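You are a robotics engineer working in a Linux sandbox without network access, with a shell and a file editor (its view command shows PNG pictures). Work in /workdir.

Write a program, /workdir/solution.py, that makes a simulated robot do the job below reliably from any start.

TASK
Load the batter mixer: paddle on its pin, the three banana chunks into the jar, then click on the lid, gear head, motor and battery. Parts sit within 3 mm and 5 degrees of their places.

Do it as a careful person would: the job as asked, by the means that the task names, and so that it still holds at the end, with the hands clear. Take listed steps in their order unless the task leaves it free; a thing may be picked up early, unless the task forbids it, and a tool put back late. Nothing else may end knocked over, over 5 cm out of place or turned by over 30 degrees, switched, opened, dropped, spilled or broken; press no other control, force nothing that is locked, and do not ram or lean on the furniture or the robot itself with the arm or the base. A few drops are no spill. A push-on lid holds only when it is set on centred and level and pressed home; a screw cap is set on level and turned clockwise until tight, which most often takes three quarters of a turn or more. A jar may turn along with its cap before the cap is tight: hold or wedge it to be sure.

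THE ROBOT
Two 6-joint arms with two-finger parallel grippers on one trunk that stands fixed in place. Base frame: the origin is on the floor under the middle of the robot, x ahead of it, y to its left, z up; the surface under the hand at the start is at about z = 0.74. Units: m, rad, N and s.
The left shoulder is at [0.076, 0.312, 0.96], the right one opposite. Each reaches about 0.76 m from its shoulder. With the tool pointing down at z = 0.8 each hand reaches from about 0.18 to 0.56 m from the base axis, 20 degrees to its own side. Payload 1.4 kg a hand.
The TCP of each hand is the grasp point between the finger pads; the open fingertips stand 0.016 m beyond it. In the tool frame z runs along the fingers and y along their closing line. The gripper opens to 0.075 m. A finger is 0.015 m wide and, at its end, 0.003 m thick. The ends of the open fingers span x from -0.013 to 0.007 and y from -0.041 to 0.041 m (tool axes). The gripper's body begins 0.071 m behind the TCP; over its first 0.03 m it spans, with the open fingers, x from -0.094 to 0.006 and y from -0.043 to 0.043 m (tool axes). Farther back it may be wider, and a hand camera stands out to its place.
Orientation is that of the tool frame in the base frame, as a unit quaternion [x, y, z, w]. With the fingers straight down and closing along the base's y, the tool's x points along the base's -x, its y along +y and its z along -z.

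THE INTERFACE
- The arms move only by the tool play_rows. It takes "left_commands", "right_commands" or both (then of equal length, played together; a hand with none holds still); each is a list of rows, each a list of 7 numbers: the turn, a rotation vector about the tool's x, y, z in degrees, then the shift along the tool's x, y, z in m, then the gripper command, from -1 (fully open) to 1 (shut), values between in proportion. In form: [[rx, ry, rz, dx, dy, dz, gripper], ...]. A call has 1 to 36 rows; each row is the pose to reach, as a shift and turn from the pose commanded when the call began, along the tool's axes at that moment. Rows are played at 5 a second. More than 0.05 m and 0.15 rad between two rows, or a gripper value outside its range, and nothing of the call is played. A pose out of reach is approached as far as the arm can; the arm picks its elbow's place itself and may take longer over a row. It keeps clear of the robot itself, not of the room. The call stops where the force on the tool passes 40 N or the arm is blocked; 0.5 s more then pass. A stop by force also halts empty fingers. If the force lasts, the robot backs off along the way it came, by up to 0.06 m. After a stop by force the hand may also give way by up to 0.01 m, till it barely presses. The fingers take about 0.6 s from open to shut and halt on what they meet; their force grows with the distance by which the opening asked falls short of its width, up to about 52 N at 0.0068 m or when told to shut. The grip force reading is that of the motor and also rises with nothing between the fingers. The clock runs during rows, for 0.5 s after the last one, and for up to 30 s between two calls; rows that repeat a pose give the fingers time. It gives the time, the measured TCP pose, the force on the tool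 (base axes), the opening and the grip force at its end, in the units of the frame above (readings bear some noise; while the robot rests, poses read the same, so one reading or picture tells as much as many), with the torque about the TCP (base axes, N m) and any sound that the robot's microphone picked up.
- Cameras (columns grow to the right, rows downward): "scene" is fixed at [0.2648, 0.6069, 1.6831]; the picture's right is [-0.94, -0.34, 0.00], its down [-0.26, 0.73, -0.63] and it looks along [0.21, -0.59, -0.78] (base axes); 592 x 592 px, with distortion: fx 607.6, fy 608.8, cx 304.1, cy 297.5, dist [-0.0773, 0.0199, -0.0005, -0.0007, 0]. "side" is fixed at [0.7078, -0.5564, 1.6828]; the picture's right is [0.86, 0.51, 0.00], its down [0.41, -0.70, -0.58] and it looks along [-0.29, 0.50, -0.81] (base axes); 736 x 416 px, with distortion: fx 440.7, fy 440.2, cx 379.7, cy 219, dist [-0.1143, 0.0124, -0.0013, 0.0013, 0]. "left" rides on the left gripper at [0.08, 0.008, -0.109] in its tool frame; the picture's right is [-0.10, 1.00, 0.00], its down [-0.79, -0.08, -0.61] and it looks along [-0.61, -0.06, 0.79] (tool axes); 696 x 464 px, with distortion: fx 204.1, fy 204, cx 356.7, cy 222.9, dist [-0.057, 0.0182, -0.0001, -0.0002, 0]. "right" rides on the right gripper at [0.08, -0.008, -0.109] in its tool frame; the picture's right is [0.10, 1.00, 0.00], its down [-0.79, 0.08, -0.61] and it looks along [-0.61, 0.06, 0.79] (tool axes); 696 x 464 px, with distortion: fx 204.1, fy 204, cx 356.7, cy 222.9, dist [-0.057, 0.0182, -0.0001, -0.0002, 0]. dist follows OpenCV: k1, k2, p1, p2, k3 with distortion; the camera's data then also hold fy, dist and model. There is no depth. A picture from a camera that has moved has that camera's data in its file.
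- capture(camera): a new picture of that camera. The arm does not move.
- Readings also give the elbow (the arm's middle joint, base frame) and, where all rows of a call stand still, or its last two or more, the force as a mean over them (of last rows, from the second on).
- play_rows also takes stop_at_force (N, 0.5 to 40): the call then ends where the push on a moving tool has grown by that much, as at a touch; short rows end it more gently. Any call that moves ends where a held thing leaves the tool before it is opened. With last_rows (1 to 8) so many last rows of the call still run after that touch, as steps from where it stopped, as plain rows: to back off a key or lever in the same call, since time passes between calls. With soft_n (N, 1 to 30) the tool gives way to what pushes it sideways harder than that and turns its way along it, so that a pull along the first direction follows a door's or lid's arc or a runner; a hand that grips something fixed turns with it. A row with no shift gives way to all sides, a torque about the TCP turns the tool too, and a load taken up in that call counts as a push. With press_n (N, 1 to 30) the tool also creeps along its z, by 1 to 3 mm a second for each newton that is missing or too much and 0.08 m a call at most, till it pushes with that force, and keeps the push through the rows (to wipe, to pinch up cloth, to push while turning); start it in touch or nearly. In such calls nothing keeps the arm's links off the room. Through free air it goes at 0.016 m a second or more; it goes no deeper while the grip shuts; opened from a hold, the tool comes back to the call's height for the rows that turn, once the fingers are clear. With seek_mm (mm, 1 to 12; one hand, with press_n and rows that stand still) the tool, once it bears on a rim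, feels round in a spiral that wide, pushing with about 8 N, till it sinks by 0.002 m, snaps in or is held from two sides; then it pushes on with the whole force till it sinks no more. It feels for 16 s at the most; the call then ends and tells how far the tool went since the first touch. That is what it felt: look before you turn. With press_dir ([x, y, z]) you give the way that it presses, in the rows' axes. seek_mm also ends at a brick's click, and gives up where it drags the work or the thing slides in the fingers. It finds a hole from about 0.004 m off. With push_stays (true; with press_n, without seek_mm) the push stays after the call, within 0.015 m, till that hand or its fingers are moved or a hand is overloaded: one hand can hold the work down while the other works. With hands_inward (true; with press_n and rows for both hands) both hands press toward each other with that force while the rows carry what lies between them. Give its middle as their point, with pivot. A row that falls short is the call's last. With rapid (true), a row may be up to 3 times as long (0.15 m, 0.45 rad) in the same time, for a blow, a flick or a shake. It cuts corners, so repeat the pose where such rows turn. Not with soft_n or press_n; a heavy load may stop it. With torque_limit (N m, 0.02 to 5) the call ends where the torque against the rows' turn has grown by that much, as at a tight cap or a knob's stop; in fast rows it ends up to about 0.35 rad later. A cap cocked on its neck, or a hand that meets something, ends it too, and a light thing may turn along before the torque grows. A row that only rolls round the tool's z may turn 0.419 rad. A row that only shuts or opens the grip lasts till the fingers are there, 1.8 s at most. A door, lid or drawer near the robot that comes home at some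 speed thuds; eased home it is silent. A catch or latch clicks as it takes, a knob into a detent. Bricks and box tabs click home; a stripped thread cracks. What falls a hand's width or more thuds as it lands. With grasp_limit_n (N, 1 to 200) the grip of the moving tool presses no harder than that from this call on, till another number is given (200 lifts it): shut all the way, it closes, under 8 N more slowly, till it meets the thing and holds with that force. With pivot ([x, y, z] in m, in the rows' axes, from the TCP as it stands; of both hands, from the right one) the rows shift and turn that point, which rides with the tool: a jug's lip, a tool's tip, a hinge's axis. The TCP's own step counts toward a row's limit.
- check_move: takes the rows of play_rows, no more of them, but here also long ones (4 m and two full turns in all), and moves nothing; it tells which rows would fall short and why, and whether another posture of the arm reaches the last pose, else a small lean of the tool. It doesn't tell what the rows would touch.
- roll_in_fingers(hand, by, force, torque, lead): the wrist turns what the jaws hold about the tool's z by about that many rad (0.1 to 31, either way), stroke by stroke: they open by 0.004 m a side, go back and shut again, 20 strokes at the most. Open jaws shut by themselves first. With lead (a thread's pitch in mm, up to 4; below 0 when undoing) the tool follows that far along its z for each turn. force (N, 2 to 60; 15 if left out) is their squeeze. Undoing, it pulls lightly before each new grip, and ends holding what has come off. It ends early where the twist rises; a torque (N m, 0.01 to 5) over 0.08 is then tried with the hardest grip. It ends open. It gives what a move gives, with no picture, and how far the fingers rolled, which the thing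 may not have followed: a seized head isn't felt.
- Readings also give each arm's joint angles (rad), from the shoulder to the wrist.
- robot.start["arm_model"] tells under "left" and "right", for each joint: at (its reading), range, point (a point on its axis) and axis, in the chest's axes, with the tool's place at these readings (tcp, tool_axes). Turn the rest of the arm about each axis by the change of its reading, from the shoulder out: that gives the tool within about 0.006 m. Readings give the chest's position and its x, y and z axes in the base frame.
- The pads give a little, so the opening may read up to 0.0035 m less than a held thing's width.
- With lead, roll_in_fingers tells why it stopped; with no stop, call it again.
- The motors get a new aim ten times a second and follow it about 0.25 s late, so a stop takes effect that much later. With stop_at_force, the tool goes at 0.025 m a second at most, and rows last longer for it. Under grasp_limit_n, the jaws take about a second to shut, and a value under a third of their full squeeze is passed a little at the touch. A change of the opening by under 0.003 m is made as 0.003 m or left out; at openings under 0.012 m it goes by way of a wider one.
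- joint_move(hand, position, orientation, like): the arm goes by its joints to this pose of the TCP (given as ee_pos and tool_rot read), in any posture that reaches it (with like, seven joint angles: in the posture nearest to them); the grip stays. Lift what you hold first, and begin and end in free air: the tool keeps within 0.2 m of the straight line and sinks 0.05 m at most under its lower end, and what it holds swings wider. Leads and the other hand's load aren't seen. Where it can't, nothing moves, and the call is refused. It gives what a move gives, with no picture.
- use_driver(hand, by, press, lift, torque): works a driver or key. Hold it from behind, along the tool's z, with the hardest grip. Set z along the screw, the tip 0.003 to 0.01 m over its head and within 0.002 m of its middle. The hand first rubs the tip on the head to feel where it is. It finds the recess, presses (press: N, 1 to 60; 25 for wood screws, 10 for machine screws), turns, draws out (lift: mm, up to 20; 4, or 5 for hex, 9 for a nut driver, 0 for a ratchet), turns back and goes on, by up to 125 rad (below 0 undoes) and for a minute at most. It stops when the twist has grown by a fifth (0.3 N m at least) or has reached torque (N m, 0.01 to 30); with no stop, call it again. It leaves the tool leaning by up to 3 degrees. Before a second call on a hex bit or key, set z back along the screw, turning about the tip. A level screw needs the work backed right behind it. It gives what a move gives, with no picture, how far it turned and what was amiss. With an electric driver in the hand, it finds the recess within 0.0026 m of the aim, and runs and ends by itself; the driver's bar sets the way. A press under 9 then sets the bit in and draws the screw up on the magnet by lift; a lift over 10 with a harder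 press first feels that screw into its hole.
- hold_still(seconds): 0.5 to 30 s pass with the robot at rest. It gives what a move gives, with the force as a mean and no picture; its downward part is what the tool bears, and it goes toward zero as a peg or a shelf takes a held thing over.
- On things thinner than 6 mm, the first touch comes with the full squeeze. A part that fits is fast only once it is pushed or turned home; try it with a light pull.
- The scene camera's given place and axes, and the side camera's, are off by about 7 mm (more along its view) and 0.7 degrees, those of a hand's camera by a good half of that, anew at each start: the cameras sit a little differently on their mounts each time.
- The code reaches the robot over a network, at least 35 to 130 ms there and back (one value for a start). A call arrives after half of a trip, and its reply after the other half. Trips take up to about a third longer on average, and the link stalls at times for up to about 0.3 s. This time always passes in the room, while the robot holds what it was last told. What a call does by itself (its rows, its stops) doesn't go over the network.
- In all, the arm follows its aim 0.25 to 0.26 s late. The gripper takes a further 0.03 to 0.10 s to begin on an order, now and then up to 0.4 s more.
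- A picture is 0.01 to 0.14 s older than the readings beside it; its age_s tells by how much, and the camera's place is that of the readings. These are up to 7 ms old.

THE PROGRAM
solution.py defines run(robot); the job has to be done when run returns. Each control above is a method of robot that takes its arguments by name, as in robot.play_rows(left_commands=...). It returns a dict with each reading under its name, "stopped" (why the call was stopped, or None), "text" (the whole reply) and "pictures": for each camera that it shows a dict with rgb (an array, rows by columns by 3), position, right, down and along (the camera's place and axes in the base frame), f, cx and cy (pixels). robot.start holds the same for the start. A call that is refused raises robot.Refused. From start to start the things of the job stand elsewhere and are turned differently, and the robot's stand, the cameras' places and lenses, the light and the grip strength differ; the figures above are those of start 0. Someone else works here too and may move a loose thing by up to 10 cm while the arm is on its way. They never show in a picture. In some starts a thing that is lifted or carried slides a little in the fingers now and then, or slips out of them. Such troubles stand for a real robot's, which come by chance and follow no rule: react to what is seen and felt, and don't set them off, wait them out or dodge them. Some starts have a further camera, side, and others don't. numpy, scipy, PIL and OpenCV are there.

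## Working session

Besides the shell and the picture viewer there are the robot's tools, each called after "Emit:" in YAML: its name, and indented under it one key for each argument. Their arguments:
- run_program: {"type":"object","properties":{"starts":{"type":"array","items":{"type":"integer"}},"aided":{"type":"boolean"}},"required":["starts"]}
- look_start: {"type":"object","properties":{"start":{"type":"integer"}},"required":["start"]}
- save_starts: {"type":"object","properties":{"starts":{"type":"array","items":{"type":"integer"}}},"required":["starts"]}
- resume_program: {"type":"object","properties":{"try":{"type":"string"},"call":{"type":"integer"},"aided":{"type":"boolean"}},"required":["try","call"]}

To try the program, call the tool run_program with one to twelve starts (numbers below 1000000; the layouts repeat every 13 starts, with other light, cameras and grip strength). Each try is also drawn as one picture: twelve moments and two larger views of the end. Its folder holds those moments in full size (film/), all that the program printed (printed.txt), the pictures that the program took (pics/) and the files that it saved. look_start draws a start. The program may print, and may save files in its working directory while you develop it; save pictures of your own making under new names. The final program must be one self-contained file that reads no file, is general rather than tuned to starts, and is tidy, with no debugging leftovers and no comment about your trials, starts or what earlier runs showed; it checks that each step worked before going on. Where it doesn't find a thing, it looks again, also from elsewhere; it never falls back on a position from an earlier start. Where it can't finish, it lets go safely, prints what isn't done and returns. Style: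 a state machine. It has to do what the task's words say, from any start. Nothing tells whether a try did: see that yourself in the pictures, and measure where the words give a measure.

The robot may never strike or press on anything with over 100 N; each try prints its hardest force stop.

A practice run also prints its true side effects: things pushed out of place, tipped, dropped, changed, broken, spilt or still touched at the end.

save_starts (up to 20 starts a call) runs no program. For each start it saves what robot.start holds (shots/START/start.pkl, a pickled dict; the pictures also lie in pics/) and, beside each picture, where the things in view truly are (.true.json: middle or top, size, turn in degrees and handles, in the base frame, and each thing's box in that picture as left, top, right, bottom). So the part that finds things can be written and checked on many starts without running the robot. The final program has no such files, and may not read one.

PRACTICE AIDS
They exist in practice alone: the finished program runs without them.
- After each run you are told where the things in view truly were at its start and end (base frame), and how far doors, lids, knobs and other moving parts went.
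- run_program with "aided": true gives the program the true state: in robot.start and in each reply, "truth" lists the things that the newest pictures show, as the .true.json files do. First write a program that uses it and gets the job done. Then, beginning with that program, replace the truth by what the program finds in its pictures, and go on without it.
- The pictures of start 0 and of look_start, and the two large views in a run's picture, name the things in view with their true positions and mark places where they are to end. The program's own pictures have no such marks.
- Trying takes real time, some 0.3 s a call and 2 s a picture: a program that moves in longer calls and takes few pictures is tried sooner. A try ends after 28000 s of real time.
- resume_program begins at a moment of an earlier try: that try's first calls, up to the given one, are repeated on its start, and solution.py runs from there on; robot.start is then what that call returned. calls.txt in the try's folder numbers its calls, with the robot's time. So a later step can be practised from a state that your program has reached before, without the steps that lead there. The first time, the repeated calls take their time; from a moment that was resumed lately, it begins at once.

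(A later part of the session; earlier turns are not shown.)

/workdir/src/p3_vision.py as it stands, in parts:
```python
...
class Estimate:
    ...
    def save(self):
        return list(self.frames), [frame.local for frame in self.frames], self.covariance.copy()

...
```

View /workdir/runs/050_start7308/film.png

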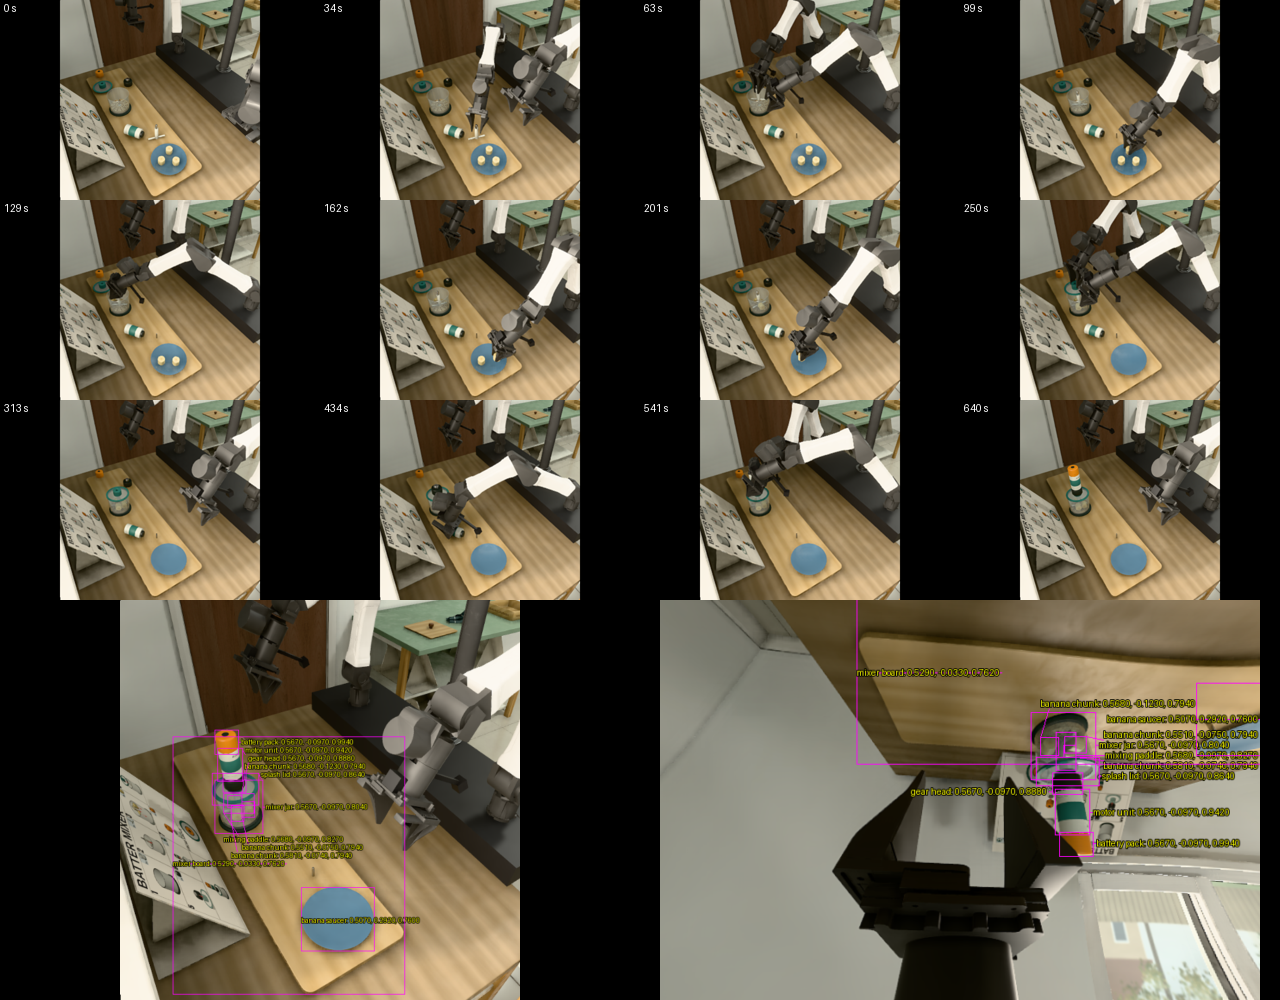

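```bash
cd /workdir; d=runs/050_start7308; sed -n 352,392p $d/calls.txt | tr '\n' ';'; echo; sed -n 232,242p $d/calls.txt | tr '\n' ';'; python3 - <<'EOF'
from PIL import Image,ImageDraw
d='/workdir/runs/050_start7308/'
fs=['pics/418_right.png','pics/419_left.png','pics/432_right.png','pics/433_left.png','pics/412_right.png','pics/413_left.png']
fs=fs[4:]+fs[:4]
S=Image.new('RGB',(1392,464*3))
for i,f in enumerate(fs):
    im=Image.open(d+f).convert('RGB').rotate(180);ImageDraw.Draw(im).text((5,5),f,fill=(255,0,255));S.paste(im,(696*(i%2),464*(i//2)))
S.save('/tmp/s7308.png')
EOF
```

```text
352 517.1 s capture;353 519.2 s play_rows;354 520.2 s play_rows;355 520.3 s capture;356 520.5 s capture;357 522.4 s play_rows;358 523.4 s play_rows;359 523.5 s capture;360 523.7 s capture;361 524.3 s capture;362 524.5 s capture;363 525.0 s capture;364 525.2 s capture;365 525.8 s capture;366 526.0 s capture;367 526.5 s capture;368 526.7 s capture;369 527.4 s capture;370 527.5 s capture;371 529.1 s play_rows;372 530.2 s play_rows;373 531.6 s play_rows;374 532.6 s play_rows;375 532.7 s capture;376 532.8 s capture;377 535.1 s play_rows;378 536.9 s play_rows;379 538.8 s play_rows;380 540.9 s play_rows;381 542.8 s play_rows;382 543.6 s joint_move;383 544.6 s play_rows;384 547.2 s play_rows;385 548.0 s joint_move;386 551.6 s play_rows;387 556.8 s play_rows;388 557.0 s capture;389 557.1 s capture;390 557.6 s capture;391 557.8 s capture;392 560.0 s play_rows;
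232 333.6 s capture;233 335.3 s play_rows;234 337.3 s play_rows;235 337.4 s capture;236 343.8 s play_rows;237 343.9 s capture;238 344.1 s capture;239 345.8 s joint_move;240 346.6 s play_rows;241 349.9 s play_rows;242 351.3 s play_rows;
```

View /tmp/s7308.png

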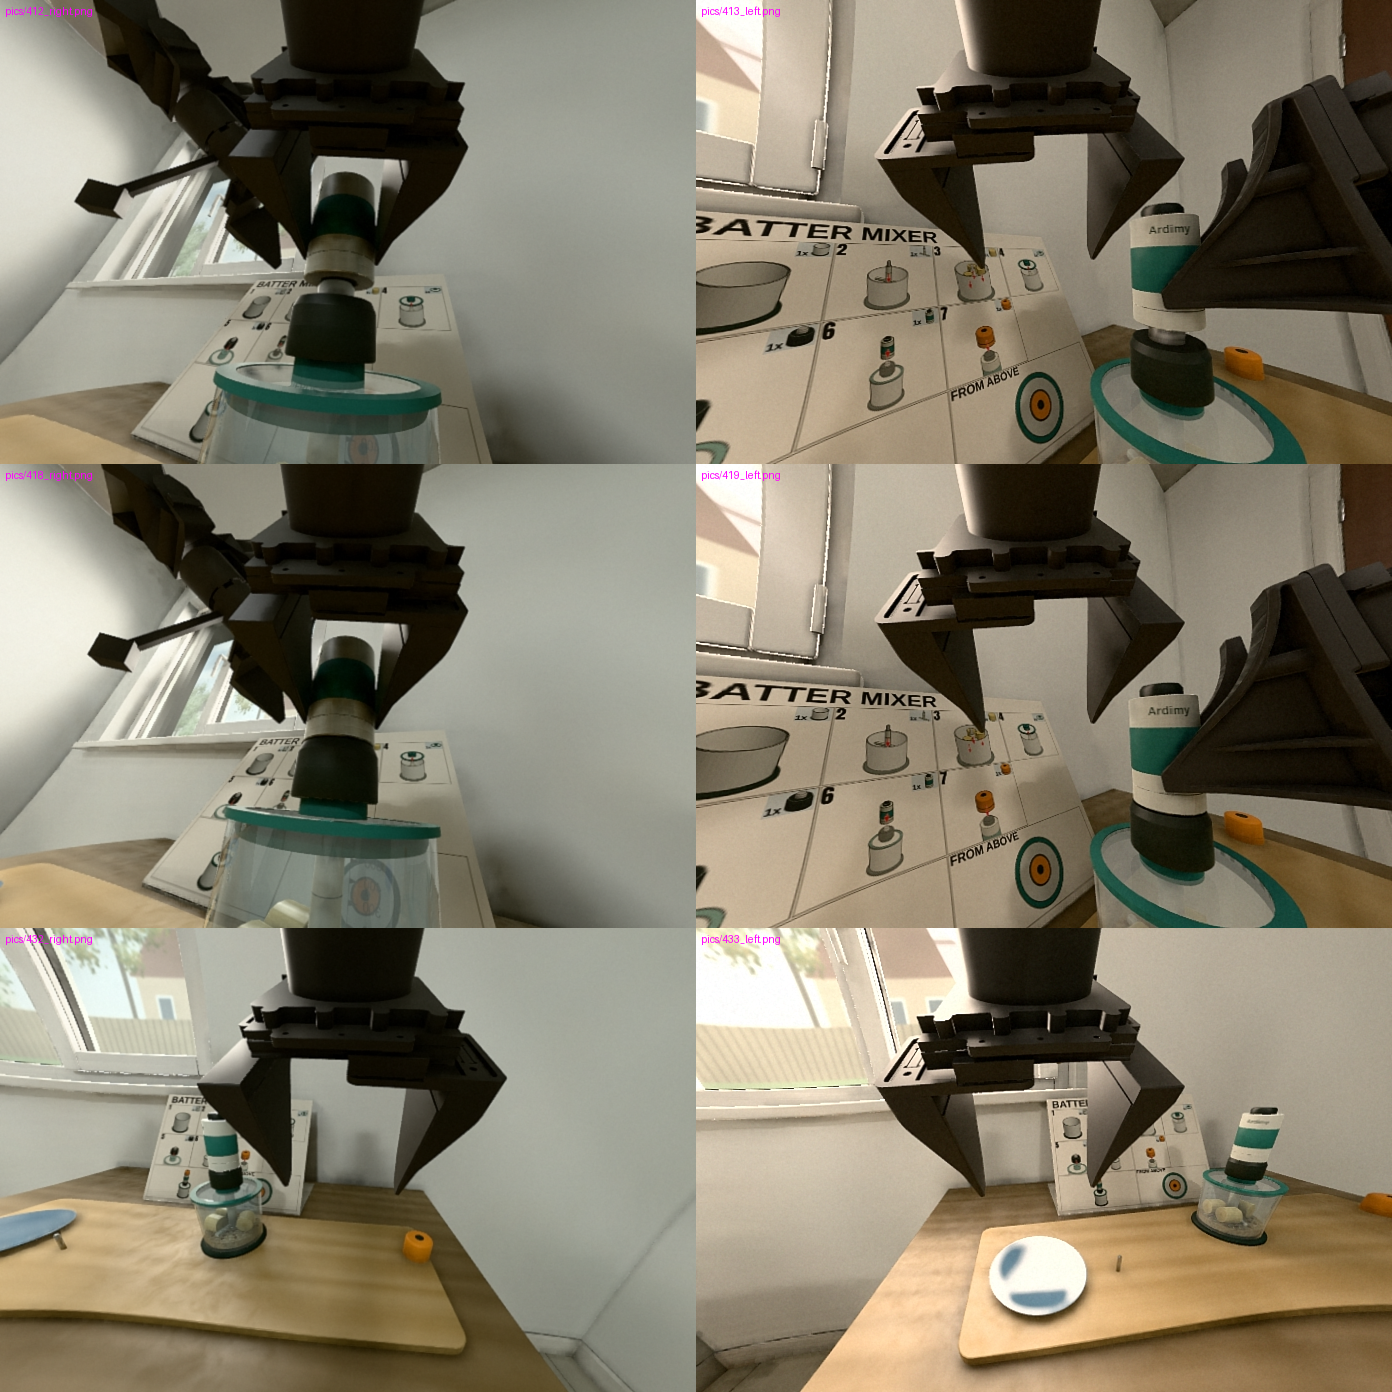

